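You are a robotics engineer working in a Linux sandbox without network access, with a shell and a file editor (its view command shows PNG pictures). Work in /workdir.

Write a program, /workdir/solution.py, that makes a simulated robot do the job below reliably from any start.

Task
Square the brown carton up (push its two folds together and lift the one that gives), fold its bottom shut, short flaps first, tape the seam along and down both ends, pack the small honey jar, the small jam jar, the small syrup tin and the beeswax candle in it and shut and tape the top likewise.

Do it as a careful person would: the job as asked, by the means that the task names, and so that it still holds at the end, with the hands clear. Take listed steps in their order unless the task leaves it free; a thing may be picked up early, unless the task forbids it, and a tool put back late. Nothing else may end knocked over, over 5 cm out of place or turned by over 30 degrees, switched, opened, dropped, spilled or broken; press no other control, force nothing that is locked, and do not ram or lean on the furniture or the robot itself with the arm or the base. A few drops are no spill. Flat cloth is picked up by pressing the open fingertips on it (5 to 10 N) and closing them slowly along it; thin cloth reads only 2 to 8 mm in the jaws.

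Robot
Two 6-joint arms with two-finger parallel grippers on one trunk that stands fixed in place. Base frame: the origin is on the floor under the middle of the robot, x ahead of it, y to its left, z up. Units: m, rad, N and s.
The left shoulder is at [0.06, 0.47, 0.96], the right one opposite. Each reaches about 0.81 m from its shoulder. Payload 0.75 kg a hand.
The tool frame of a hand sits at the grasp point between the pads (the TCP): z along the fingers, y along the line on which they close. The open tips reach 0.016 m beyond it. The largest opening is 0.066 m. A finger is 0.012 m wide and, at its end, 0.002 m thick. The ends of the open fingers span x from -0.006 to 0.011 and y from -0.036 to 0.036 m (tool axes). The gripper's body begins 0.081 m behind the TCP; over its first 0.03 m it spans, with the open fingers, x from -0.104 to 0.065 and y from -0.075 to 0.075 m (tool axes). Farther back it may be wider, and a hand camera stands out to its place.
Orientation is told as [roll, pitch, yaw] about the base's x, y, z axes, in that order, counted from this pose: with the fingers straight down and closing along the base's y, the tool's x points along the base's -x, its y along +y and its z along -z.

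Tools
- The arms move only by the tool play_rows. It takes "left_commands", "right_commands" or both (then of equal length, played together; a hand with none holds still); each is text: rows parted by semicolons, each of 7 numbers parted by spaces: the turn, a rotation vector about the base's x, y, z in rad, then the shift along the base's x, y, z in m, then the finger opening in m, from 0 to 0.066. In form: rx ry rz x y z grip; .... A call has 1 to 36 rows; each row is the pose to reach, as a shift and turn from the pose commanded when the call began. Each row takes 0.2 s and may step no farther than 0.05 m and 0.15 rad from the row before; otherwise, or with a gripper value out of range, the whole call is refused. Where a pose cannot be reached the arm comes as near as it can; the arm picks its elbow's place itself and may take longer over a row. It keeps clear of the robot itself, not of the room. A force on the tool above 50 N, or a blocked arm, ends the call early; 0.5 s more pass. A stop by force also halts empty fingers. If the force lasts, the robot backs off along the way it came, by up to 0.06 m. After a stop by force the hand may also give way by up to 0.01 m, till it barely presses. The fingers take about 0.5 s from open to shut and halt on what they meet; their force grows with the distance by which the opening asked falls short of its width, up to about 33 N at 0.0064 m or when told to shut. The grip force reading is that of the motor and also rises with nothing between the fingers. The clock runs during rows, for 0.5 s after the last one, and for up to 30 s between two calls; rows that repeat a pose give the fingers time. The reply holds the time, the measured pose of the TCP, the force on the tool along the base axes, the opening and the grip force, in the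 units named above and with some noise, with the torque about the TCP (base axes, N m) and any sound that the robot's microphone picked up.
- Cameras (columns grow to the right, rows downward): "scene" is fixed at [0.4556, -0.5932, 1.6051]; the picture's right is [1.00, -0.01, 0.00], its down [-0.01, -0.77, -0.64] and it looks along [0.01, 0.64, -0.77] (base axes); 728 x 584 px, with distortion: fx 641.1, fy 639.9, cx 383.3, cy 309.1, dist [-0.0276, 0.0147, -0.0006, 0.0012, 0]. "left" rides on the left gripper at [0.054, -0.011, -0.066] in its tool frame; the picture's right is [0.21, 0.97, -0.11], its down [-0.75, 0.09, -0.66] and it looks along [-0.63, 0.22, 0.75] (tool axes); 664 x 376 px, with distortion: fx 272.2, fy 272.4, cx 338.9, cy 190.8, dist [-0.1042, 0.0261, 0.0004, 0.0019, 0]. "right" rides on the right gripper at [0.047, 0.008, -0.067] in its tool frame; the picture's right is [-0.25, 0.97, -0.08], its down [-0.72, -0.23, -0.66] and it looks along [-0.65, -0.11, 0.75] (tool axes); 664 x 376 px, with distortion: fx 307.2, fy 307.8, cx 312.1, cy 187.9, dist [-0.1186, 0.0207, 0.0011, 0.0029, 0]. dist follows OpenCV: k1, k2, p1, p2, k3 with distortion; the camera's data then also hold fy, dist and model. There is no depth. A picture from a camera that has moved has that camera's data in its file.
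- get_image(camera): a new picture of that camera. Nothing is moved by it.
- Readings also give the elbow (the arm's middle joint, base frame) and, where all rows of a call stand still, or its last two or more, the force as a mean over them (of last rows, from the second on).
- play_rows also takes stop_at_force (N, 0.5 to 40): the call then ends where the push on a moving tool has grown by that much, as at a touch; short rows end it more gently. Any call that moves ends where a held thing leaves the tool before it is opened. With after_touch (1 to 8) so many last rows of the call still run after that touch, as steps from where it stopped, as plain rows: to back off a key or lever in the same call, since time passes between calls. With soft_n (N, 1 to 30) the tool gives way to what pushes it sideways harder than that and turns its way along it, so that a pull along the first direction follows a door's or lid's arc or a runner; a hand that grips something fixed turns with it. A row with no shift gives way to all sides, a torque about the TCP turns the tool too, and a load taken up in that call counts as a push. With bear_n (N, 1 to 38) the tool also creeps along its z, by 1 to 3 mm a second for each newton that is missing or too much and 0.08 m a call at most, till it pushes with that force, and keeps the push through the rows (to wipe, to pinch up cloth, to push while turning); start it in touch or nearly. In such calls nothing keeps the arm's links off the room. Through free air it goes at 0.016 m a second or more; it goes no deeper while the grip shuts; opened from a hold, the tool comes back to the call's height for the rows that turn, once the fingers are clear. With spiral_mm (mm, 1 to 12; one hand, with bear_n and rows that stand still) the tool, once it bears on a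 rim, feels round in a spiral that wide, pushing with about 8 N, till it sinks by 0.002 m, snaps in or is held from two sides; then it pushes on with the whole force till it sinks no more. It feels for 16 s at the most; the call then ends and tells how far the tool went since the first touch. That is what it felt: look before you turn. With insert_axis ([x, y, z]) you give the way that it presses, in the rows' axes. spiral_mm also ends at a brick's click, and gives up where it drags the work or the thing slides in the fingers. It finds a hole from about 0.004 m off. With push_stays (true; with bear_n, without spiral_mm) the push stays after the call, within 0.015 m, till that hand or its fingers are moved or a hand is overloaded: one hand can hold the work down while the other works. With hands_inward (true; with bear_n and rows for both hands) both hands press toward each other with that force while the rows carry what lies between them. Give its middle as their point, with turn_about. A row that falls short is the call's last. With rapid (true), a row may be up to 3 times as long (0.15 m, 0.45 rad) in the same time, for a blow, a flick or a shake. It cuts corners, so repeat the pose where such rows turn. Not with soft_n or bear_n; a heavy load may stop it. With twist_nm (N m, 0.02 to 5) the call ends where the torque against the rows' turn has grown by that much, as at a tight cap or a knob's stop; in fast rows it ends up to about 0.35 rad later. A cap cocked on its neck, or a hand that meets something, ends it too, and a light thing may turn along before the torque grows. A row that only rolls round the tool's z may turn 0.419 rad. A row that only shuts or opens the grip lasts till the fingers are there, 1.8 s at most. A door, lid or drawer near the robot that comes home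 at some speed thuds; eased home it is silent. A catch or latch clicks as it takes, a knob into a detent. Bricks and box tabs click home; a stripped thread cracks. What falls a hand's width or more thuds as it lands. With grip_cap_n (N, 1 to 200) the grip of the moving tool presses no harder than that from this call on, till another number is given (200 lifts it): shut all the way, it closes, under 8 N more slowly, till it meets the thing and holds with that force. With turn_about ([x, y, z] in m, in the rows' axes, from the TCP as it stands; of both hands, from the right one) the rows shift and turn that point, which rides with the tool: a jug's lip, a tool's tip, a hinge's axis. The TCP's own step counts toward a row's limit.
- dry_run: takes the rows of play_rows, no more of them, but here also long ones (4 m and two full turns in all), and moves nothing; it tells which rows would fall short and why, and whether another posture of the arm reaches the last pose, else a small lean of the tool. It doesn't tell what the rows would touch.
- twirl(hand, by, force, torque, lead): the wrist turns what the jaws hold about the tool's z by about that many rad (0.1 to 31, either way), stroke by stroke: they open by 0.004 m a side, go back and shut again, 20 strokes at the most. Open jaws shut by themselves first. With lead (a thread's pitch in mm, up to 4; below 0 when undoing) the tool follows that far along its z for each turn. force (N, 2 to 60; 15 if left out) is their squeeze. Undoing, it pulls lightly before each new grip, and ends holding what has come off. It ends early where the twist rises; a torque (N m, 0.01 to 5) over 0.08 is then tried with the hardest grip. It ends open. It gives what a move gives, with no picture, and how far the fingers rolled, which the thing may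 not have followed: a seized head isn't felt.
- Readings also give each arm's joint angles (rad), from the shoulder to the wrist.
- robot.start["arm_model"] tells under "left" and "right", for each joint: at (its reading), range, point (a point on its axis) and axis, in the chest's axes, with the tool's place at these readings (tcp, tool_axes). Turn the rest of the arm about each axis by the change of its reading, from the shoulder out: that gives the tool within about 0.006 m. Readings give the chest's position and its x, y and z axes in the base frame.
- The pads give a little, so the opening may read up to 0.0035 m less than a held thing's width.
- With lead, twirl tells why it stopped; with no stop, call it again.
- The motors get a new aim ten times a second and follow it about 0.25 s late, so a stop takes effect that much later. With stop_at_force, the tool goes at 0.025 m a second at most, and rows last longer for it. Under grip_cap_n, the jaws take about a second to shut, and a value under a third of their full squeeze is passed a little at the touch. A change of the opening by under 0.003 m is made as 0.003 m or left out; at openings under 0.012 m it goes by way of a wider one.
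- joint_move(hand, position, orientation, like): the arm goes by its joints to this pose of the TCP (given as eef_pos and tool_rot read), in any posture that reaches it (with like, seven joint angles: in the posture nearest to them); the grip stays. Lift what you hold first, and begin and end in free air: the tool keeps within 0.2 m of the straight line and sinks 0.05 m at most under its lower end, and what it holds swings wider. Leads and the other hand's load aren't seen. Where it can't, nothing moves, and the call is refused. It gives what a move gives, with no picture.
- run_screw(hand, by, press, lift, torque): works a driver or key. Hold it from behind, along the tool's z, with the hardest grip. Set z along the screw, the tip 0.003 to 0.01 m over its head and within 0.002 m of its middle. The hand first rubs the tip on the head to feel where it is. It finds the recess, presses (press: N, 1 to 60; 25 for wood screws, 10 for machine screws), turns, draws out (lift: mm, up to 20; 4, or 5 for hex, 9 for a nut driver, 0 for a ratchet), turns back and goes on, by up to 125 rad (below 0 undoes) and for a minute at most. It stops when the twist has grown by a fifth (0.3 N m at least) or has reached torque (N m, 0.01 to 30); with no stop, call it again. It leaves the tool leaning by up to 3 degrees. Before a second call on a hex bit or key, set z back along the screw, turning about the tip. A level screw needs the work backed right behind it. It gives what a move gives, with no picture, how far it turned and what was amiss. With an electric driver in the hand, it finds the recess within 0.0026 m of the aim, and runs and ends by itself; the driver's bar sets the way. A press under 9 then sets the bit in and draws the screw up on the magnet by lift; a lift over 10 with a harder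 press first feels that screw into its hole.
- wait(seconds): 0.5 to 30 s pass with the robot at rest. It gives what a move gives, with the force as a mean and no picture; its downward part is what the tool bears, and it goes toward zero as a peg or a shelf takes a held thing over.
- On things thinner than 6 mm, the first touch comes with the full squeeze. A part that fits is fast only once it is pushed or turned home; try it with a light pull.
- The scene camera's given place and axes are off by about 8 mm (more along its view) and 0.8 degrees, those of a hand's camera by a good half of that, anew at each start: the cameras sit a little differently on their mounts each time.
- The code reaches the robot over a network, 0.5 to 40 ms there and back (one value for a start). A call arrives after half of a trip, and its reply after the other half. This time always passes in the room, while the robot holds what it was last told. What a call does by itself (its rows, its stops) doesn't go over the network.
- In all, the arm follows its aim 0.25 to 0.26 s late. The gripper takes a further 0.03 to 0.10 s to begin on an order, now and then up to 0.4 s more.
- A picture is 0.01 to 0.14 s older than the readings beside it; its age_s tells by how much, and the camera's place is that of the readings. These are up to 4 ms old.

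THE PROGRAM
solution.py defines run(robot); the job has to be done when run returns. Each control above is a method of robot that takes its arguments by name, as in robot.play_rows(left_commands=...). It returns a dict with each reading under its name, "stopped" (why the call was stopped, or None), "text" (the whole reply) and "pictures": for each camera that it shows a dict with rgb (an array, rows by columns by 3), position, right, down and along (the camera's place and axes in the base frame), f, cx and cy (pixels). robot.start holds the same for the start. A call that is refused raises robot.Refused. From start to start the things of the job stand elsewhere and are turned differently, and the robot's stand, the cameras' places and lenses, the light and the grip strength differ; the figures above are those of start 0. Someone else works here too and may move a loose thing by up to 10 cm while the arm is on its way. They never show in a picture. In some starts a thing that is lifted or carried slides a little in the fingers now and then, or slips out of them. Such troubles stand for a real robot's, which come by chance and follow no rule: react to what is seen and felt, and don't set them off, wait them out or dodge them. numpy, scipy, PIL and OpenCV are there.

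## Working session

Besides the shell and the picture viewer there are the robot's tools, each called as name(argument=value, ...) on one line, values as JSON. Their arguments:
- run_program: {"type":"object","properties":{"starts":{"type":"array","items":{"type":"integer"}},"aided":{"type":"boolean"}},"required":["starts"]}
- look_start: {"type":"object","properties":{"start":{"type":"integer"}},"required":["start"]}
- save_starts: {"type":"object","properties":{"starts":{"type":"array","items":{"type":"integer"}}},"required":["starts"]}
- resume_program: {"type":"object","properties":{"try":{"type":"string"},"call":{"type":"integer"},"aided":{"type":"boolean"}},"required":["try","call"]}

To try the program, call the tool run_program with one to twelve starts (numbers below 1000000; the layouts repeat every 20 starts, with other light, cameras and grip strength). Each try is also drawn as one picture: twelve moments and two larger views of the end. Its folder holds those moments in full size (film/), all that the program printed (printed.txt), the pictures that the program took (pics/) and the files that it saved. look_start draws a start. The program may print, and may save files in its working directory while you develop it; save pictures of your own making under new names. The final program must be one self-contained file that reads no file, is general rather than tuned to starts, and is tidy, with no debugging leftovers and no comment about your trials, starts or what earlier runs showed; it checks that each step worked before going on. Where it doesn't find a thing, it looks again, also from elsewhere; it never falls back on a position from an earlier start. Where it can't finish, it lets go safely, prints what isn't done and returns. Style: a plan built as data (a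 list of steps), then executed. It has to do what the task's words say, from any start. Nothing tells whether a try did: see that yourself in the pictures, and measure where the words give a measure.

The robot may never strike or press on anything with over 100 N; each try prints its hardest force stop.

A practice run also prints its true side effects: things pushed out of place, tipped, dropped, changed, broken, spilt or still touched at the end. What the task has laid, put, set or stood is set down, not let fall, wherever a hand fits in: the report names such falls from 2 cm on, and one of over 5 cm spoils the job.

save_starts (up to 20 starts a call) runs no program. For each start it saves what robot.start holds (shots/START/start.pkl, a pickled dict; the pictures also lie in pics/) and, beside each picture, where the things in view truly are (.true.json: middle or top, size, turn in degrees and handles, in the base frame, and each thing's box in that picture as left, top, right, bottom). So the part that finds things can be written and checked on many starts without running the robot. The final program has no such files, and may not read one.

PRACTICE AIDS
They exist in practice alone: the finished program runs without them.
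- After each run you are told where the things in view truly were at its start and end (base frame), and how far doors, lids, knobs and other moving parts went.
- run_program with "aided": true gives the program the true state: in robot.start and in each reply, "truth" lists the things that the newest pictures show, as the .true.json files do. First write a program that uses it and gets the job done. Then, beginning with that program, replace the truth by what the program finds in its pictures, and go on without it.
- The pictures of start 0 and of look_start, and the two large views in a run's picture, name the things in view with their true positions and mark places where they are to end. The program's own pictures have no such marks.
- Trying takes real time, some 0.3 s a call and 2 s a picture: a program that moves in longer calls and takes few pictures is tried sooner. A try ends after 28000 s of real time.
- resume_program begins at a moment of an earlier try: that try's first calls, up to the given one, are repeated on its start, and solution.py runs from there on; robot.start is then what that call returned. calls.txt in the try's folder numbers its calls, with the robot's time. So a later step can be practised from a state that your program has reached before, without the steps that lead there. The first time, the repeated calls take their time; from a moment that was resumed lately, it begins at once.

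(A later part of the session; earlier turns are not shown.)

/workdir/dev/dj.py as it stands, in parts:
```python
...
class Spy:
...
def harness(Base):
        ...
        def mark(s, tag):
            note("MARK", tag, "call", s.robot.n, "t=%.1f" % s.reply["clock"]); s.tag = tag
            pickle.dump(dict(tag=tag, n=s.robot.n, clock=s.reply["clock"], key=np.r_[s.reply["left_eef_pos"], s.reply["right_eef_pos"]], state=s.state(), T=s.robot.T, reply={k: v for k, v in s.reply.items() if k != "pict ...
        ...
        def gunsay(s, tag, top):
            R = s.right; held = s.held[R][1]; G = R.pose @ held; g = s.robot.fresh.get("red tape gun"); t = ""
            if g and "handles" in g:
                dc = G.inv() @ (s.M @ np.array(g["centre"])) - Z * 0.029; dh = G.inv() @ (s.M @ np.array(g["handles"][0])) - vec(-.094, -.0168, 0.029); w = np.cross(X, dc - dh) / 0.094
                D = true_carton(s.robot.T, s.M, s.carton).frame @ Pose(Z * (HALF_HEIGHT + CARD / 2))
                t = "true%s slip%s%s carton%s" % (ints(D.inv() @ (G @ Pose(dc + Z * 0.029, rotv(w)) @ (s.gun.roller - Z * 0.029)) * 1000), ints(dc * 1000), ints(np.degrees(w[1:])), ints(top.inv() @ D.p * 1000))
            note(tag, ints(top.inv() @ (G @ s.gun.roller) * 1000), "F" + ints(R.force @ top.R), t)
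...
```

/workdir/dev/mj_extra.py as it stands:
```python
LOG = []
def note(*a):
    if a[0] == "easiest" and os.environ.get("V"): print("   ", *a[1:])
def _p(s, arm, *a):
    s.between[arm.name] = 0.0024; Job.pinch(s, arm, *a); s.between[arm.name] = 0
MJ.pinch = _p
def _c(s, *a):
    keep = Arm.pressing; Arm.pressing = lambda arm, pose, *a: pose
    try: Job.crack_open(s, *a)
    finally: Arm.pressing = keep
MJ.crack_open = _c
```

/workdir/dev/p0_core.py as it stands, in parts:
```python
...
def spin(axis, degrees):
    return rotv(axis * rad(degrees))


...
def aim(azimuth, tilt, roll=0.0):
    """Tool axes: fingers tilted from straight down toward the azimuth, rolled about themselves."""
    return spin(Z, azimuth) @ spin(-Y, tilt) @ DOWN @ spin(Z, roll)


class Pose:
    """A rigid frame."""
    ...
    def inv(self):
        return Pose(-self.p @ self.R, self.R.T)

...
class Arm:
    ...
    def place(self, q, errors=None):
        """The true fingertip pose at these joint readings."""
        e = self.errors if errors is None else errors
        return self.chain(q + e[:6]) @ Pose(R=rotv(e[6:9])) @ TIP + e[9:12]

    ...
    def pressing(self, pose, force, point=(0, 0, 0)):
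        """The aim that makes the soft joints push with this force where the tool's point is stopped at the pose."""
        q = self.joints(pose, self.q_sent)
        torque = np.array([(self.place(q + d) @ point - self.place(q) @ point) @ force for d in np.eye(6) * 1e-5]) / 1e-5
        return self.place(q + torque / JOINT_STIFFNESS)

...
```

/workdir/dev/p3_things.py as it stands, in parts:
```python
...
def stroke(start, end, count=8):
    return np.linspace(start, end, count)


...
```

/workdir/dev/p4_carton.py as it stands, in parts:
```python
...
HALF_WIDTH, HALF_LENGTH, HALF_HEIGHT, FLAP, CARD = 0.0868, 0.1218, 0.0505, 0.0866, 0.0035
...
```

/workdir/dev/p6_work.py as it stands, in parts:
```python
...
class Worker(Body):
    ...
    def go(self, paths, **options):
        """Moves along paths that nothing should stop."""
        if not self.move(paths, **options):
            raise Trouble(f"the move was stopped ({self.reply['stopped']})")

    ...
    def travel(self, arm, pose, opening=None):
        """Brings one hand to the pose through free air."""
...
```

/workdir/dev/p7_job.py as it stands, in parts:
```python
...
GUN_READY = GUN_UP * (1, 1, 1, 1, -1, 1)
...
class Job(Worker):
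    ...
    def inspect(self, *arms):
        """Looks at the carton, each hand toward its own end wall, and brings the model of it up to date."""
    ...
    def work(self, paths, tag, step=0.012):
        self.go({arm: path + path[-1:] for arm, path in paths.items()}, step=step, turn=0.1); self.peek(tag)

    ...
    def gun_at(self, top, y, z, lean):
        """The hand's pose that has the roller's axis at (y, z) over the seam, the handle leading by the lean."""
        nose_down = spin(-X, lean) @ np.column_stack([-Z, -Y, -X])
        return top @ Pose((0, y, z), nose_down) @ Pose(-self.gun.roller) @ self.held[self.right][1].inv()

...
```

```bash
cd /workdir/dev; cat p4_carton.py dj.py; cat w.py | head -80
```

```text
# ---------------------------------------------------------------- the opened carton

HALF_WIDTH, HALF_LENGTH, HALF_HEIGHT, FLAP, CARD = 0.0868, 0.1218, 0.0505, 0.0866, 0.0035
SHORT_HINGE = 0.0467
LONG_FLAPS, SHORT_FLAPS = [0, 2], [1, 3]


class Carton:
    """The opened carton. Its frame is at its middle, y along the seam and z toward the flaps that are worked on.

    Sides 0 to 3 face +x, +y, -x and -y. A flap's angle counts inward from upright.
    """

    def __init__(self, place):
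        self.place = np.array(place, float)
        self.shear = np.zeros(1)
        self.flaps = np.zeros(4)
        self.lying = False
        self.on_flaps = True

    @property
    def frame(self):
        return table_frame(self.place) @ self.tipped(0 if self.lying else 90)

    def tipped(self, degrees):
        """Its frame over the table when it is raised so far from lying on its near wall."""
        side, end = HALF_WIDTH * math.cos(self.shear[0]) + CARD / 2, HALF_HEIGHT + (FLAP if self.on_flaps else CARD / 2)
        return Pose(Z * (side * math.cos(rad(degrees)) + end * math.sin(rad(degrees))), spin(Y, degrees - 90))

    @property
    def skew(self):
        """How far the shear has shifted the far wall."""
        return HALF_WIDTH * vec(math.cos(self.shear[0]) - 1, math.sin(self.shear[0]), 0)

    def hinge(self, side):
        """The middle of a flap's hinge, half the hinge as a vector, and the way inward."""
        across_carton = HALF_WIDTH * vec(math.cos(self.shear[0]), math.sin(self.shear[0]), 0)
        middle, half = (across_carton, Y * HALF_LENGTH) if side in LONG_FLAPS else (Y * HALF_LENGTH, -across_carton)
        sign = 1 if side < 2 else -1
        height = HALF_HEIGHT if side in LONG_FLAPS else SHORT_HINGE
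        return middle * sign + Z * height, half * sign, unit(np.cross(Z, half * sign))

    def on_flap(self, side, degrees, reach, off=0.0, along=0.0):
        """A point off the outer face of a flap at this angle, that far from its hinge."""
        middle, half, inward = self.hinge(side)
        c, s = math.cos(rad(degrees)), math.sin(rad(degrees))
        return middle + unit(half) * along + reach * (c * Z + s * inward) + off * (s * Z - c * inward)

    def grip(self, side, degrees, end, tilt, roll=0):
        """The fingertips' pose that pinches a long flap from the left (1) or right (-1), at its very end if no short flap stands there."""
        hinge = Pose(self.hinge(side)[0], spin(Y, degrees * (side - 1)))
        return hinge @ Pose((0, end * (0.09 if self.flaps[2 - end] > 1 else 0.045), 0.057), aim(-90 * end, tilt, roll))

    def flap_through(self, side, point):
        """The angle of the flap whose outer face touches the point, and the point's distance from the hinge."""
        middle, _, inward = self.hinge(side)
        across_hinge, up = (point - middle) @ inward, (point - middle)[2]
        reach = math.hypot(across_hinge, up)
        return deg(math.atan2(across_hinge, up) + 0.003 / reach), reach

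    def resistance(self, side, point, extra=0.0):
        """The force at this point that bends the flap from where it rests to there."""
        angle, reach = self.flap_through(side, point)
        rest = deg(self.flaps[side])
        torque = np.interp(angle, (rest, 15 + 1.5 * rest), (0, 0.28 if side in LONG_FLAPS else 0.2)) + extra
        return (self.on_flap(side, angle, 0, -1) - self.on_flap(side, angle, 0)) * torque / reach

    def panels(self):
        """Walls, then flaps, each as its middle and two half sides in the base frame."""
        walls, flaps = [], []
        depth = HALF_HEIGHT + FLAP * self.on_flaps
        for side, angle in enumerate(self.flaps):
            middle, half, inward = self.hinge(side)
            up = Z * (middle[2] + depth - 0.004 * (self.on_flaps and side in SHORT_FLAPS)) / 2
            out = (math.cos(angle) * Z + math.sin(angle) * inward) * FLAP / 2
            walls.append((middle - up, half, up))
            flaps.append((middle + out, half - unit(half) * 0.0038, out))
        frame = self.frame
        return np.array(walls + flaps) @ frame.R.T + np.outer((1, 0, 0), frame.p)

    def solids(self):
        return [Solid(Pose(middle, np.column_stack([unit(a), unit(b), unit(np.cross(a, b))])), (norm(a), norm(b), CARD / 2))
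                for middle, a, b in self.panels()]


# ======== dev harness
import pickle, io, glob, os, time, traceback
np.set_printoptions(suppress=True, linewidth=200, precision=3)
def tdict(r): return {t["name"].replace("brown carton ", ""): t for t in (r.get("truth") or [])}
def flat_frame(T):
    a = np.array(T["back wall"]["pivot"]); b = np.array(T["left wall"]["centre"])
    ey = unit((b - a) * [1, 1, 0]); ex = np.cross(ey, Z); o = a + ey * 0.29; o[2] = a[2] - 0.0095
    return Pose(o, np.column_stack([ex, ey, Z]))
def ints(v): return "(" + ",".join("%d" % round(x) for x in v) + ")"
class Pk(pickle.Pickler):
    def persistent_id(s, o):
        if isinstance(o, type) and globals().get(o.__name__) is o and o.__module__ == Pose.__module__: return o.__name__
        if isinstance(o, Spy): return "robot"
class Unpk(pickle.Unpickler):
    def persistent_load(s, n): return None if n == "robot" else globals()[n]
def dumps(o):
    f = io.BytesIO(); Pk(f).dump(o); return f.getvalue()
def loads(b): return Unpk(io.BytesIO(b)).load()
def records(path):
    with open(path, "rb") as f:
        while True:
            try: yield pickle.load(f)
            except EOFError: return
class Spy:
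    """wraps the robot: keeps the truth, logs the pictures"""
    def __init__(s, robot): s.r = robot; s.start = robot.start; s.Refused = robot.Refused; s.T = tdict(robot.start); s.first = dict(s.T); s.n = 0; s.fresh = {}
    def __getattr__(s, name):
        def call(**k):
            r = getattr(s.r, name)(**k); s.n += 1; s.fresh = tdict(r); s.T.update(s.fresh); s.first = {**s.T, **s.first}; s.last = r
            if name != "get_image":
                odd = [l for l in r["text"].split("\n") if not l.startswith(("clock", "left_", "right_", "chest", "left joints", "right joints", "stops so"))]
                if odd: note("TEXT", s.n, " | ".join(odd)[:200])
            return r
        return call
def note(*a):
    with open("notes.txt", "a") as f: print(*a, file=f)
def true_carton(T, M, like):
    """carton model from the truth, with the conventions of the model like"""
    k = {n: M @ np.array(T[n + " wall"]["centre"]) for n in ("left", "right", "back")}; c = (k["left"] + k["right"]) / 2; F = like.frame
    ey = unit(k["left"] - k["right"]); sy = np.sign(ey @ F.R[:, 1]); u = unit(k["back"] - c); su = np.sign(u @ F.R[:, 0])
    C = Carton(np.r_[c[:2], like.place[2], rad(heading(ey * sy) - 90)]); C.on_flaps, C.lying = like.on_flaps, like.lying; C.shear[0] = math.asin(u @ ey * su * sy)
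    end = "bottom" if like.on_flaps else "top"; names = [("back", "front")[int(su < 0)], ("left", "right")[int(sy < 0)], ("back", "front")[int(su > 0)], ("left", "right")[int(sy > 0)]]
    C.flaps = np.radians([T.get(f"{n} {end} flap", dict(now=0))["now"] for n in names]); C.dz = c[2] - C.frame.p[2]
    return C
def cdiff(C, D): return "%s yaw%.0f sh%.0f/%.0f fl%s/%s" % (ints((C.place - D.place)[:3] @ table_frame(D.place).R * 1000), deg(wrap(C.place[3] - D.place[3])), deg(C.shear[0]), deg(D.shear[0]), ints(np.degrees(C.flaps)), ints(np.degrees(D.flaps)))
def harness(Base):
    class DevJob(Base):
        def __init__(s, robot):
            super().__init__(Spy(robot)); s.M = Pose(); s.tag = "start"; s.done = []
            if robot.start["clock"] > 0.5:
                key = np.r_[robot.start["left_eef_pos"], robot.start["right_eef_pos"]]; best = (9, None)
                for f in sorted(glob.glob("/workdir/runs/*/marks.pkl"))[::-1][:80]:
                    for st in records(f):
                        d = norm(st["key"] - key) + 0.00002 * abs(st["clock"] - robot.start["clock"])
                        if d < best[0]: best = (d, st, f)
                spy = s.robot; s.__dict__.update(loads(best[1]["state"])); s.robot = spy; spy.T = {**best[1]["T"], **spy.T}; s.take(dict(robot.start, stopped=None))
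                print("resumed", best[2].split("/")[-2], best[1]["tag"], "%.4f" % best[0]); assert best[0] < 0.02
        def state(s): return dumps({k: v for k, v in s.__dict__.items() if k not in ("robot", "reply", "views")})
        def mark(s, tag):
            note("MARK", tag, "call", s.robot.n, "t=%.1f" % s.reply["clock"]); s.tag = tag
            pickle.dump(dict(tag=tag, n=s.robot.n, clock=s.reply["clock"], key=np.r_[s.reply["left_eef_pos"], s.reply["right_eef_pos"]], state=s.state(), T=s.robot.T, reply={k: v for k, v in s.reply.items() if k != "pictures"}), open("marks.pkl", "ab"))
        def look(s, *eyes):
            views = []
            for eye in eyes:
                for v in super().look(eye):
                    views.append(v); p = s.robot.last["pictures"][v.camera.name]
                    pickle.dump(dict(n=s.robot.n, tag=s.tag, cam=v.camera.name, pic={k: x for k, x in p.items() if k != "rgb"}, T=dict(s.robot.T), fresh=list(s.robot.fresh), state=s.state()), open("looks.pkl", "ab"))
            return views
        def true(s, name): return next((t for k, t in s.robot.T.items() if name in k), None)
        def err(s, th):
            t = s.true(th.name)
            if th.place is None: return th.name[:2] + " MISS%.2f" % getattr(th, "score", 0)
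            if not t: return th.name[:2] + "?"
            e = th.frame.inv() @ (s.M @ np.array(t["centre"])) * 1000; e[2] = (deg(th.place[3]) - t["yaw"] + 90) % 180 - 90
            return "%s%.2f/%d%s" % (th.name[:2], th.score, getattr(th, "support", 0), ints(e if len(th.yaws) > 1 else e[:2]))
        def survey(s):
            super().survey()
            if "back wall" in s.robot.T:
                s.M = s.flat.frame @ flat_frame(s.robot.T).inv(); pickle.dump(s.robot.first, open("truth.pkl", "wb"))
                note(ints((s.M @ s.flat.frame.p - s.flat.frame.p) * 1000), ints(s.table.half[:2] * 200), "scene" in s.cameras, *[s.err(t) for t in (s.gun, *s.items)])
        def track(s, views, **k):
            if not hasattr(Base, "track"): D = true_carton(s.robot.T, s.M, s.carton); note("guess", cdiff(s.carton, D), "dz%.0f" % (D.dz * 1000)); k.get("peek") or s.carton.__dict__.update(D.__dict__); return
            r = super().track(views, **k)
            if s.robot.T: note("track", cdiff(s.carton, true_carton(s.robot.T, s.M, s.carton)), r)
            return r
        def peek(s, tag):
            s.say(tag, F=s.carton.frame)
            if s.robot.T: note("   ", cdiff(s.carton, true_carton(s.robot.T, s.M, s.carton)).split(" fl")[0])
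        def gunsay(s, tag, top):
            R = s.right; held = s.held[R][1]; G = R.pose @ held; g = s.robot.fresh.get("red tape gun"); t = ""
            if g and "handles" in g:
                dc = G.inv() @ (s.M @ np.array(g["centre"])) - Z * 0.029; dh = G.inv() @ (s.M @ np.array(g["handles"][0])) - vec(-.094, -.0168, 0.029); w = np.cross(X, dc - dh) / 0.094
                D = true_carton(s.robot.T, s.M, s.carton).frame @ Pose(Z * (HALF_HEIGHT + CARD / 2))
                t = "true%s slip%s%s carton%s" % (ints(D.inv() @ (G @ Pose(dc + Z * 0.029, rotv(w)) @ (s.gun.roller - Z * 0.029)) * 1000), ints(dc * 1000), ints(np.degrees(w[1:])), ints(top.inv() @ D.p * 1000))
            note(tag, ints(top.inv() @ (G @ s.gun.roller) * 1000), "F" + ints(R.force @ top.R), t)
        def pick(s, th, choose):
            r = super().pick(th, choose); note("picked", th.name, r[0].name, "w%.3f" % r[0].width, "score %.2f" % th.score); return r
        def find_again(s, th, views, radius):
            ok = super().find_again(th, views, radius); note("again", len(views), ok, s.err(th)); return ok
        def angles(s):
            return " ".join("%s=%.0f" % ("".join(w[0] if w != "back" else "k" for w in n.split()[:2]), t["now"]) for n, t in sorted(s.robot.T.items()) if "now" in t and abs(t["now"]) > 1.6 and n not in ("back wall", "right wall"))
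        def say(s, tag="", arms=None, F=Pose()):
            note(tag, *["%s%s e%s F%s" % (a.name[0].upper(), ints(F.inv() @ a.pose.p * 1000), ints((a.pose.p - a.goal.p) @ F.R * 1000), ints(a.force @ F.R)) for a in (s.arms if arms is None else arms)], s.angles())
    return DevJob
def dev_run(robot, *steps):
    j = harness(Job)(robot)
    try:
        for name in steps:
            if name not in j.done: getattr(j, name.split(":")[0])(*name.split(":")[2:]); j.done.append(name); j.mark(name)
    except (Trouble, robot.Refused) as e: print("TROUBLE", name, str(e)[:200], [f.lineno for f in traceback.extract_tb(e.__traceback__)][1:]); note("TROUBLE", e)
    return j
"""offline: loads all parts + harness; looks(run_dir) rebuilds the views"""
import glob as _g, os as _o, sys
for _f in sorted(_g.glob("/workdir/dev/p[0-9]_*.py")) + ["/workdir/dev/dj.py"]: exec(compile(open(_f).read(), _f, "exec"))
sys.path.insert(0, "/workdir/dev"); from plot import grid
def rdir(run, n=""): return sorted(_g.glob(f"/workdir/runs/{run:03d}_*{n}"))[0]
class State: pass
def state(blob):
    j = object.__new__(globals().get("Job", Worker)); j.__dict__.update(loads(blob)); return j
def looks(d, j=None, tags=None):
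    """views of a run, tied to the cameras of state j (default: last mark)"""
    j = j or state(list(records(d + "/marks.pkl"))[-1]["state"]); cams = {c.name: c for c in j.cameras.values()}; out = []
    files = [f for f in sorted(_g.glob(d + "/pics/*.png"), key=lambda f: int(_o.path.basename(f).split("_")[0]))]; R = list(records(d + "/looks.pkl")); files = files[-len(R):]
    for r, f in zip(R, files):
        if r["cam"] not in cams or (tags and r["tag"] not in tags): continue
        assert r["cam"] in f
        then = state(r["state"]); c = cams[r["cam"]]
        if c.arm: a = getattr(then, c.name); keep = c.arm.reading, c.arm.q; c.arm.reading, c.arm.q = a.reading, a.q
        v = View(c, dict(r["pic"], rgb=cv2.imread(f)[..., ::-1].copy())); v.then, v.T, v.tag, v.n, v.fresh = then, r["T"], r["tag"], r["n"], r["fresh"]; out.append(v)
        if c.arm: c.arm.reading, c.arm.q = keep
    return j, out
def draw(v, P=(), col=(0, 255, 0), im=None, s=1, px=False):
    if im is None: im = cv2.resize(v.rgb[..., ::-1], None, fx=s, fy=s, interpolation=cv2.INTER_CUBIC if s > 1 else cv2.INTER_AREA)
    if len(P):
        for u in (P if px else v.project(np.reshape(P, (-1, 3)))):
            if v.holds(u): cv2.circle(im, tuple((((u + .5) * s - .5) * 16).astype(int)), 16, col, -1, cv2.LINE_AA, 4)
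    return im
def patch(v, im, c, r=0.05, size=100):
    k = r * v.focus[0] / (v.pose.inv() @ c)[2]; u = v.project(c); h = size / 2
    return cv2.warpAffine(im, np.array([[k / h, 0, u[0] - k], [0, k / h, u[1] - k]]), (size, size), flags=cv2.WARP_INVERSE_MAP | cv2.INTER_LINEAR)
```

```bash
cd /workdir/dev; grep -n "class Gun" -A48 p3_things.py; grep -n "def make_things" -A32 p3_things.py; ls ../runs/085_start125/pics | tr '\n' ' '
```

```text
111:class Gun(Thing):
112-    """The tape gun; x runs from the handle to the nose, z is up as it lies."""
113-
114-    weight, vantage = 4.4, Pose((0.04, 0, -0.08), spin(Y, 28))
115-    is_round, handle, roller, plate = False, vec(-0.05, -0.0168, 0.029), vec(0.1415, -0.0505, 0.029), vec(0.1, -0.03, 0)
116-    balls = vec(*((x, -0.0168, 0.029, 0.018) for x in np.linspace(-0.14, -0.04, 5)), *np.c_[ring(0.027, 0.029, 0.037, 0.0095, 6), [0.03] * 6],
117-                (0.105, -0.03, 0.029, 0.029), (0.1415, -0.0505, 0.015, 0.014), (0.1415, -0.0505, 0.042, 0.014))
118-
119-    def __init__(self):
120-        super().__init__(
121-            "tape gun",
122-            [("red", 0.35, ring(0.026, 0.055, 0.037, 0.0095)), ("yellow", 0.3, ring(0.045, 0.055, 0.037, 0.0095)),
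123-             ("red", 0.35, stroke((-0.145, -0.0168, 0.03), (-0.04, -0.0168, 0.03)))],
124-            [Part((0.12, 0.022), 0.013, 0.045, -0.0935, -0.0168), Part((0.106,), 0.005, 0.053, 0.037, 0.0095),
125-             Part((0.073,), 0.053, 0.054, 0.037, 0.0095), Part((0.075, 0.07), 0, 0.056, 0.116, -0.03, shows=False)],
126-            range(0, 360, 5))
127-
128-    def grips(self):
129-        return [(Pose(self.handle, aim(turn, 0, 180)) @ TIP, 0.022, abs(turn) / 20) for turn in (0, 6, -6, 11, -11)]
130-
131-    def sagged(self, degrees):
132-        return Pose(self.handle, spin(Y, degrees)) @ Pose(-self.handle)
133-
134-
135-def make_things():
136-    honey = Item("honey jar", "yellow", -0.3, [Part((0.052,), 0.001, 0.054), Part((0.049,), 0.060, 0.068)], rim=1)
137-    jam = Item("jam jar", "red", -0.3, [Part((0.052,), 0.001, 0.048), Part((0.049,), 0.054, 0.062)], rim=1)
138-    tin = Item("syrup tin", "green", 0.2, [Part((0.052, 0.036), 0.001, 0.062), Part((0.02,), 0.066, 0.071)], range(0, 180, 10))
139-    candle = Item("candle", "yellow", 0.2, [Part((0.0448,), 0.001, 0.055)])
140-    leaflet = Leaflet("leaflet", [("white", 1.0, stroke((0.015, -0.2, 0.01), (0.015, 0.2, 0.01), 40)),
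141-                                  ("white", -1.0, stroke((-0.012, -0.2, 0.0), (-0.012, 0.2, 0.0), 40)),
142-                                  ("white", -0.3, stroke((0.01, -0.225, 0.01), (0.01, 0.225, 0.01), 2))], yaws=range(-60, 61, 3))
143-    return (honey, jam, tin, candle), Gun(), leaflet
144-
145-
146-class Votes:
147-    """Maps of the table that tell, for a height over it, what the views agree on there."""
148-
149-    CELL = 0.003
150-
151-    def __init__(self, views, level, low=(0.14, -0.78), high=(0.92, 0.78)):
152-        self.views, self.maps = views, {}
153-        self.grid = lattice(*(np.arange(a, b, self.CELL) for a, b in zip(low, high)), [level])[:, :, 0]
154-
155-    def layer(self, height):
156-        """The share of each colour, and under "edge" the way that edges run, as a complex number of twice their angle."""
157-        if height not in self.maps:
158-            sums, seen = {}, 0
159-            for view in self.views:
135:def make_things():
136-    honey = Item("honey jar", "yellow", -0.3, [Part((0.052,), 0.001, 0.054), Part((0.049,), 0.060, 0.068)], rim=1)
137-    jam = Item("jam jar", "red", -0.3, [Part((0.052,), 0.001, 0.048), Part((0.049,), 0.054, 0.062)], rim=1)
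138-    tin = Item("syrup tin", "green", 0.2, [Part((0.052, 0.036), 0.001, 0.062), Part((0.02,), 0.066, 0.071)], range(0, 180, 10))
139-    candle = Item("candle", "yellow", 0.2, [Part((0.0448,), 0.001, 0.055)])
140-    leaflet = Leaflet("leaflet", [("white", 1.0, stroke((0.015, -0.2, 0.01), (0.015, 0.2, 0.01), 40)),
141-                                  ("white", -1.0, stroke((-0.012, -0.2, 0.0), (-0.012, 0.2, 0.0), 40)),
142-                                  ("white", -0.3, stroke((0.01, -0.225, 0.01), (0.01, 0.225, 0.01), 2))], yaws=range(-60, 61, 3))
143-    return (honey, jam, tin, candle), Gun(), leaflet
144-
145-
146-class Votes:
147-    """Maps of the table that tell, for a height over it, what the views agree on there."""
148-
149-    CELL = 0.003
150-
151-    def __init__(self, views, level, low=(0.14, -0.78), high=(0.92, 0.78)):
152-        self.views, self.maps = views, {}
153-        self.grid = lattice(*(np.arange(a, b, self.CELL) for a, b in zip(low, high)), [level])[:, :, 0]
154-
155-    def layer(self, height):
156-        """The share of each colour, and under "edge" the way that edges run, as a complex number of twice their angle."""
157-        if height not in self.maps:
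158-            sums, seen = {}, 0
159-            for view in self.views:
160-                pixels = view.project((self.grid + Z * height).astype(np.float32))
161-                (ux, vx), (uy, vy) = (np.moveaxis(np.gradient(pixels, axis=axis), -1, 0) for axis in (0, 1))
162-                weight = np.sqrt(np.abs(ux * vy - uy * vx)).clip(0, 2) / 2 * view.shows(pixels)
163-                colours = contrasts(view.colours(pixels))
164-                slope = np.gradient(colours, axis=0) + 1j * np.gradient(colours, axis=1)
165-                found = dict(colour_classes(view.tones(pixels)),
166-                             edge=np.sum(slope ** 2, axis=2) / (np.sum(np.abs(slope) ** 2, axis=2) + 0.04))
167-                sums = {name: sums.get(name, 0) + weight * value for name, value in found.items()}
174_scene.json 174_scene.png 176_left.json 176_left.png 178_right.json 178_right.png 179_scene.json 179_scene.png 182_right.json 182_right.png 183_scene.json 183_scene.png 192_left.json 192_left.png 193_scene.json 193_scene.png 244_left.json 244_left.png 246_right.json 246_right.png 247_scene.json 247_scene.png 255_left.json 255_left.png 257_right.json 257_right.png 258_scene.json 258_scene.png 268_left.json 268_left.png 270_right.json 270_right.png 271_scene.json 271_scene.png 277_left.json 277_left.png 279_right.json 279_right.png 280_scene.json 280_scene.png 282_right.json 282_right.png 283_scene.json 283_scene.png 299_left.json 299_left.png 301_right.json 301_right.png 302_scene.json 302_scene.png 308_left.json 308_left.png 310_right.json 310_right.png 311_scene.json 311_scene.png 313_left.json 313_left.png 314_scene.json 314_scene.png 330_left.json 330_left.png 332_right.json 332_right.png 333_scene.json 333_scene.png 335_left.json 335_left.png 336_scene.json 336_scene.png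 351_left.json 351_left.png 354_right.json 354_right.png 355_scene.json 355_scene.png 361_left.json 361_left.png 363_right.json 363_right.png 364_scene.json 364_scene.png 366_right.json 366_right.png 367_scene.json 367_scene.png 382_left.json 382_left.png 385_right.json 385_right.png 386_scene.json 386_scene.png 390_left.json 390_left.png 391_scene.json 391_scene.png 401_left.json 401_left.png 403_right.json 403_right.png 404_scene.json 404_scene.png 426_left.json 426_left.png 428_right.json 428_right.png 429_scene.json 429_scene.png 435_left.json 435_left.png 437_right.json 437_right.png 438_scene.json 438_scene.png 444_left.json 444_left.png 446_right.json 446_right.png 447_scene.json 447_scene.png 
```

View /workdir/runs/085_start125/pics/182_right.png

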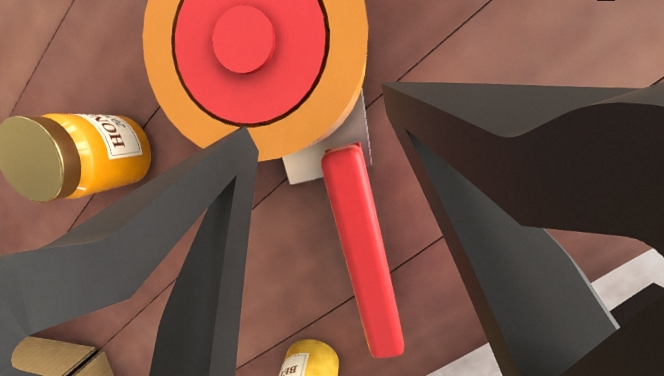

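```bash
cd /workdir/dev; cat x1.py; cat mkx; cat tp; cat nt; cat mj.py
```

```text
def run(robot):
    j = harness(Job)(robot); L, R = j.arms
    top, end = j.carton.frame @ Pose(Z * (HALF_HEIGHT + CARD / 2)), HALF_LENGTH + 0.014
    def at(*s): return j.gun_at(top, *s)
    for beta in (30, 20, 10, 0):
        T = top @ Pose((0, -end, -0.03), spin(Y, beta)); note("roll beta", beta)
        try:
            j.roll(T, [(-0.02, 0, -72)])
            if j.roll(T, [(0, 0, -72)], Y * 6.5): break
        except Trouble as e: note("TROUBLE", e)
    j.roll(top, [(-end - 0.03, -0.02, -60), (-end - 0.14, 0.0, -30), (-end - 0.1, 0.06, 0), (-0.112, 0.06, 0)])
    B = [top @ Pose((x, y, z), aim(-130, 45)) for x, y, z in ((0.15, 0.06, 0.08), (0.035, -0.02, 0.03), (0.03, -0.02, 0.002))]
    if 1:
        j.roll(top, [(-0.1, 0.04, 0)])
        for F in np.arange(0, 8, 0.5):
            if j.roll(top, [(-0.1, 0.018, 5)], Z * -F): break
        note("roll F", F); j.roll(top, stroke((-0.1, 0.018, 5), (-0.04, 0.018, 0), 3), Z * -8)
    j.go({L: [top @ Pose((0, 0.02, z), aim(-90, 45)) for z in (0.002, 0.075)] + [(B[0], 0.0)]}, step=0.02)
    j.roll(top, [(-0.03, 0.05, 10), (0.124, 0.05, 35), (end, 0.045, 60), (end + 0.025, 0.02, 65), (end + 0.025, -0.006, 65)])
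    j.work({L: [B[1], B[2], L.pressing(B[2], Z * -22)]}, "again", step=0.02); j.mark("again")
    for ys in ((0.018, -0.018, 0.018), (0.022, -0.024, 0.022), (0.07, 0.024, -0.022, 0.024), (0.06, 0.015, -0.03, 0.015), (0.06, 0.015, -0.03, -0.03, 0.015)):
        j.go({R: [at(end + ys[0], -0.006, 65)] * 2}, step=0.01); j.heard = ""
        j.go({R: [at(end + y, -0.006, 65) for y in ys[1:]]}, step=0.047); j.gunsay("roll dab%d" % (min(ys) * 1000), top)
        if j.heard: break
#!/bin/bash
# mkx file.py : dev solution = parts + harness + experiment file
cd /workdir/dev; cat p[0-9]_*.py dj.py "$@" > ../solution.py; python3 -m py_compile ../solution.py; date
#!/bin/bash
# tp RUN [starts]: the taping notes
r=$1; shift; /workdir/dev/nt $r - "$@" | grep "^==\|^roll\|^TEXT\|^sagged\|^straight\|^MARK gun\|TROUBLE\|^put tape" | tr '\n' ';' | sed 's/TEXT [0-9]* heard: \([a-z, ]*\);/[\1] /g' | tr ';' '\n' | sed 's/ F([^)]*)//; s/roll ([^)]*) true//; s/ carton/ c/; s/ slip/ /' | tr '\n' ';'; echo
#!/bin/bash
# nt RUN FROM [starts]: notes after the mark FROM
r=$(printf %03d $1); f=$2; shift; shift
for d in $(if [ $# -gt 0 ]; then for s in "$@"; do ls -d /workdir/runs/${r}_*t$s; done; else ls -d /workdir/runs/${r}_*; fi); do echo "== $(basename $d)"; if [ "$f" = "-" ]; then cut -c1-170 $d/notes.txt; else sed -n "/MARK $f/,\$p" $d/notes.txt | cut -c1-170; fi; done | grep -v easiest | sed -e ":a;N;\$!ba;s/\n    (/ | (/g"
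"""ideal mock of the job on true layouts: mj.py 'step step' layouts"""
import warnings; warnings.simplefilter("ignore")
exec(open("/workdir/dev/lm.py").read())
class Mock:
    class Refused(Exception): pass
    def boot(s): s.now = dict(s.start); s.arms = {h: Arm(h, s.start) for h in HANDS}; s.t = 0
    def play_rows(s, **k):
        for h, a in s.arms.items():
            if h + "_commands" in k:
                rows = k[h + "_commands"].split(";"); real = getattr(s.j, h); q = real.q_sent.copy(); P = real.chain(q); q[[0, 3, 5]] *= -a.side; w = float(rows[-1].split()[6])
                s.now.update({h + "_eef_pos": list(P.p), h + "_tool_rot": list(Rotation.from_matrix(P.R @ DOWN.T).as_euler("xyz")), h + "_joint angles": list(np.insert(q, 2, 0)), h + "_grip_width": max(w, s.j.between.get(h, 0))})
        s.t += 0.5 + 0.2 * len(rows); s.now["clock"] = s.t; s.now["text"] = "heard: rip snap"
        return dict(s.now)
    def joint_move(s, hand, **k): return s.play_rows(**{hand + "_commands": "0 0 0 0 0 0 %f" % s.now[hand + "_grip_width"]})
    def wait(s, seconds): return dict(s.now)
class MJ(Job):
    def look(s, *e): return []
    def find_again(s, *a): return True
    def track(s, *a, **k): return True
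    def say(s, *a, **k): pass
    peek = gunsay = gauge = say
    def mark(s, *a): pass
    def pick(s, th, choose):
        def c():
            r = choose(); s.between[r[0].name] = r[2]; return r
        p = th.place.copy(); r = super().pick(th, c); s.log.append(th.name[:3] + ints(p[:2] * 100)); return r
    def put(s, arm, frame, *a, **k):
        super().put(arm, frame, *a, **k); s.between[arm.name] = 0; s.log[-1] += ints(frame.p[:2] * 100)
if os.path.exists("/workdir/dev/mj_extra.py"): exec(open("/workdir/dev/mj_extra.py").read())
def mock(n, steps):
    r = Mock(); j = layout(n, MJ, r); r.boot(); r.j = j; j.between = {}; j.log = []; t = time.time()
    try:
        for a in j.arms: j.swing(a, mirrored(a, *REST))
        for name in steps: getattr(j, name.split(":")[0])(*name.split(":")[2:])
        print(n, "ok %.0fs/%.0fs" % (r.t, time.time() - t), *j.log, flush=True)
    except Trouble as e: print(n, name, e, ["%s:%d" % (f.name, f.lineno) for f in traceback.extract_tb(e.__traceback__) if "p7" in f.filename or "p6" in f.filename or "p8" in f.filename], *j.log, flush=True)
    return j
if __name__ == "__main__" and len(sys.argv) > 1 and sys.argv[0].endswith("mj.py"):
    for n in map(int, sys.argv[2:] or range(20)): mock(n, sys.argv[1].split())
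```

```bash
cd /workdir/dev; cat > x1.py <<'E'
def run(robot):
    j = harness(Job)(robot); L, R = j.arms
    top, end = j.carton.frame @ Pose(Z * (HALF_HEIGHT + CARD / 2)), HALF_LENGTH + 0.014
    def roll(stations, push=np.zeros(3), over=0):
        roller = j.held[R][1] @ j.gun.roller; T = Pose(R=spin(Z, -over))
        path = [R.pressing(j.gun_at(top, *s) @ T, top.R @ push, T.inv() @ roller) for s in stations]
        j.heard = ""; j.go({R: path + path[-1:]}, step=0.008, turn=0.07); j.gunsay("roll o%d w%.1f" % (over, R.width * 1000), top)
        return "rip" in j.heard
    for o in (0, -6, -12, -18, -24):
        if roll([(-end, -0.036, -50)], Y * 5, o): break
    roll([(-end, -0.016, -50), (-end, 0, -50)], Y * 5, o)
    roll([(-end - 0.008, 0.012, -45), (-end + 0.005, 0.036, -20), (-0.112, 0.034, 0)])
    roll([(-0.112, 0.012, 0)], Z * -8)
    slid = (top.inv() @ R.pose @ j.held[R][1] @ j.gun.roller)[2] - 0.012
    j.held[R] = j.gun, j.held[R][1] @ Pose(X * slid), j.held[R][2]
    roll(stroke((-0.112, 0.012, 0), (-0.04, 0.012, 0), 3), Z * -8)
    B = [top @ Pose((x, y, z), aim(-130, 45)) for x, y, z in ((0.15, 0.06, 0.05), (0.035, -0.02, 0.03), (0.03, -0.02, 0.002))]
    j.go({L: [top @ Pose((0, 0.02, z), aim(-90, 45)) for z in (0.002, 0.075)] + [(B[0], 0.0)]}, step=0.02)
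    roll(stroke((-0.04, 0.012, 0), (0.12, 0.012, 28), 7), Z * -8)
    roll([(0.124, 0.034, 35), (end, 0.036, 60), (end + 0.015, 0.01, 65), (end + 0.012, -0.006, 65)])
    j.work({L: [B[1], B[2], L.pressing(B[2], Z * -22)]}, "again", step=0.02); j.mark("again")
    for o in (0, 8, 14, 20, 26, 32):
        if roll([(end, -0.012, 65)], -Y * 5, o): break
    for z in (-0.03, -0.048): roll([(end, z, 65)], -Y * 5, o)
    roll([(0.16, -0.048, 60), (0.17, -0.04, 30), (0.17, 0.07, 30)])
    j.go({L: B[::-1]}, step=0.02)
    j.travel(R, R.place(GUN_READY)); j.inspect(L)
E
./mkx x1.py
```

```text
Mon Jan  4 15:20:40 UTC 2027
```

resume_program(try="087_start125", call=174, aided=true)

```text
start 125: the program ran to its end; ended at 383 s after 26 calls; force stops 0; side effects: gift tape gun is still touched; picture: runs/092_start125/film.png
truly, at the start (base frame, m): brown carton middle [0.454, -0.031, 0.742], turned -104.0 degrees; small honey jar middle [0.495, -0.432, 0.774], turned 9.0 degrees; brown carton inside top [0.411, -0.02, 0.829], turned -104.0 degrees; small jam jar middle [0.394, 0.175, 0.771], turned 138.0 degrees; small syrup tin middle [0.572, 0.195, 0.776], turned -62.0 degrees; beeswax candle middle [0.269, -0.387, 0.77], turned 114.0 degrees; brown carton back bottom flap middle [0.321, -0.173, 0.752], turned to 0.0 degrees (shut 90.0, open 0.0); brown carton left bottom flap middle [0.375, 0.025, 0.749], turned to 0.0 degrees (shut 90.0, open 0.0); brown carton back wall middle [0.412, -0.196, 0.752], turned to 178.0 degrees (shut 90.0, open 0.0); brown carton front bottom flap middle [0.363, -0.008, 0.742], turned to 0.0 degrees (shut 90.0, open 0.0); brown carton left wall middle [0.463, 0.003, 0.749], turned to 2.0 degrees (shut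 90.0, open 0.0); brown carton back top flap middle [0.503, -0.219, 0.752], turned to 0.0 degrees (shut 90.0, open 0.0); brown carton left top flap middle [0.55, -0.019, 0.749], turned to 0.0 degrees (shut 90.0, open 0.0); brown carton front top flap middle [0.545, -0.054, 0.742], turned to 0.0 degrees (shut 90.0, open 0.0); red tape gun middle [0.395, -0.54, 0.769], turned -36.0 degrees; carton leaflet middle [0.754, -0.194, 0.873], turned -99.0 degrees
truly, at the end (base frame, m): brown carton middle [0.343, -0.124, 0.877], turned -47.0 degrees; small honey jar middle [0.495, -0.432, 0.774], turned 9.0 degrees; brown carton inside top [0.406, -0.065, 0.921], turned -47.0 degrees; small jam jar middle [0.505, 0.311, 0.771], turned 138.0 degrees; small syrup tin middle [0.575, 0.197, 0.776], turned -67.0 degrees; beeswax candle middle [0.269, -0.387, 0.77], turned 114.0 degrees; red tape gun middle [0.596, -0.527, 1.144], turned -88.0 degrees; brown carton left bottom flap middle [0.354, -0.011, 0.923], turned to 90.1 degrees (shut 90.0, open 0.0); brown carton left wall middle [0.326, 0.022, 0.877], turned to 87.8 degrees (shut 90.0, open 0.0); brown carton back bottom flap middle [0.443, -0.04, 0.927], turned to 90.3 degrees (shut 90.0, open 0.0); brown carton front bottom flap middle [0.375, -0.095, 0.927], turned to 90.2 degrees (shut 90.0, open 0.0); brown carton back wall middle [0.474, -0.01, 0.877], turned to 92.2 degrees (shut 90.0, open 0.0); brown carton left top flap middle [0.326, 0.022, 0.787], turned to 0.0 degrees (shut 90.0, open 0.0); brown carton back top flap middle [0.474, -0.011, 0.783], turned to 1.2 degrees (shut 90.0, open 0.0); brown carton front top flap middle [0.343, -0.124, 0.783], turned to -0.2 degrees (shut 90.0, open 0.0)
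truly, parts that move: brown carton back bottom flap turns from 90 (shut) to 0 (open) degrees: 0 at the start, 0 to 90.3 on the way, 90.3 at the end; brown carton left bottom flap turns from 90 (shut) to 0 (open) degrees: 0 at the start, 0 to 90.2 on the way, 90.1 at the end; brown carton back wall turns from 90 (shut) to 0 (open) degrees: 178 at the start, 92.2 to 178 on the way, 92.2 at the end; brown carton front bottom flap turns from 90 (shut) to 0 (open) degrees: 0 at the start, 0 to 90.3 on the way, 90.2 at the end; brown carton left wall turns from 90 (shut) to 0 (open) degrees: 2 at the start, 2 to 87.8 on the way, 87.8 at the end; brown carton back top flap turns from 90 (shut) to 0 (open) degrees: 0 at the start, 0 to 1.2 on the way, 1.2 at the end; brown carton left top flap turns from 90 (shut) to 0 (open) degrees: 0 at the start, 0 to 0 on the way, 0 at the end; brown carton front top flap turns from 90 (shut) to 0 (open) degrees: 0 at the start, -0.2 to 0.7 on the way, -0.2 at the end
resumed 087_start125 start 0.0010
```

```bash
cd /workdir/dev; ./nt 92 - | cut -c1-130; ls ../runs/092_start125/pics
```

```text
== 092_start125
roll o0 w22.7 (0,-131,-37) F(8,-10,-10) true(-5,-137,-59) slip(8,7,1)(-1,5) carton(1,3,0)
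roll o-6 w24.3 (0,-122,-20) F(3,-5,-7) true(-5,-136,-61) slip(6,13,1)(-1,11) carton(1,3,0)
roll o-12 w26.2 (-1,-116,-3) F(-3,1,-6) true(-4,-136,-60) slip(4,18,0)(-1,16) carton(2,3,0)
roll o-18 w28.2 (-1,-114,15) F(-5,-1,-4) true(-3,-135,-57) slip(2,23,0)(0,20) carton(2,3,0)
TEXT 5 heard: rip
roll o-24 w29.4 (-2,-115,31) F(-6,-2,-3) true(-6,-136,-49) slip(1,25,1)(-1,22) carton(2,4,0)
TEXT 6 heard: rip
roll o-24 w29.4 (0,-117,69) F(-1,-6,-12) true(-5,-135,-13) slip(2,26,1)(-1,22) carton(2,4,0)
roll o0 w21.8 (1,-110,34) F(11,-4,-4) true(0,-114,15) slip(19,1,0)(0,0) carton(2,4,0)
TEXT 8 heard: rip
roll o0 w21.8 (4,-114,29) F(3,-3,18) true(1,-115,11) slip(19,0,1)(-1,-1) carton(2,4,0)
TEXT 9 heard: rip, rip
roll o0 w21.8 (-3,-43,11) F(9,-2,4) true(-4,-47,11) slip(0,0,1)(0,0) carton(2,4,0)
TEXT 11 heard: rip, rip, rip, rip
roll o0 w21.8 (-2,119,9) F(-7,-6,3) true(-4,107,11) slip(0,3,1)(0,2) carton(2,4,0)
roll o0 w21.8 (2,148,-3) F(0,1,0) true(1,142,-3) slip(1,0,1)(1,0) carton(2,4,0)
again L(32,-19,55) e(-5,-18,60) F(1,-14,32) R(17,321,167) e(0,0,3) F(1,2,0) kb=90 fb=90 lb=90 lw=88 rb=90 | (-2,-6,0) yaw-0 sh-2/-
MARK again call 14 t=355.6
roll o0 w23.7 (3,127,-13) F(10,13,-9) true(1,136,-36) slip(4,-9,1)(1,-8) carton(3,6,0)
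roll o8 w25.9 (2,114,10) F(9,12,-7) true(2,136,-40) slip(6,-19,1)(1,-16) carton(3,6,0)
roll o14 w28.5 (0,107,29) F(0,2,-7) true(-2,136,-40) slip(7,-27,2)(0,-21) carton(3,6,0)
TEXT 18 heard: snap, rip
roll o20 w30.1 (0,106,43) F(6,12,-6) true(-4,134,-34) slip(6,-29,2)(0,-23) carton(3,6,0)
TEXT 19 heard: rip
roll o20 w30.1 (1,107,37) F(2,6,1) true(-1,135,-41) slip(6,-29,2)(0,-23) carton(3,6,0)
roll o20 w30.1 (1,107,19) F(2,7,0) true(-1,136,-60) slip(6,-30,2)(0,-24) carton(3,6,0)
TEXT 21 heard: snap
roll o0 w23.7 (5,171,69) F(2,2,-10) true(8,189,53) slip(11,-10,-1)(2,-8) carton(3,6,0)
guess (-3,-6,0) yaw0 sh-2/-2 fl(90,90,90,90)/(90,90,90,90) dz-1
238_left.json
238_left.png
239_scene.json
239_scene.png
```

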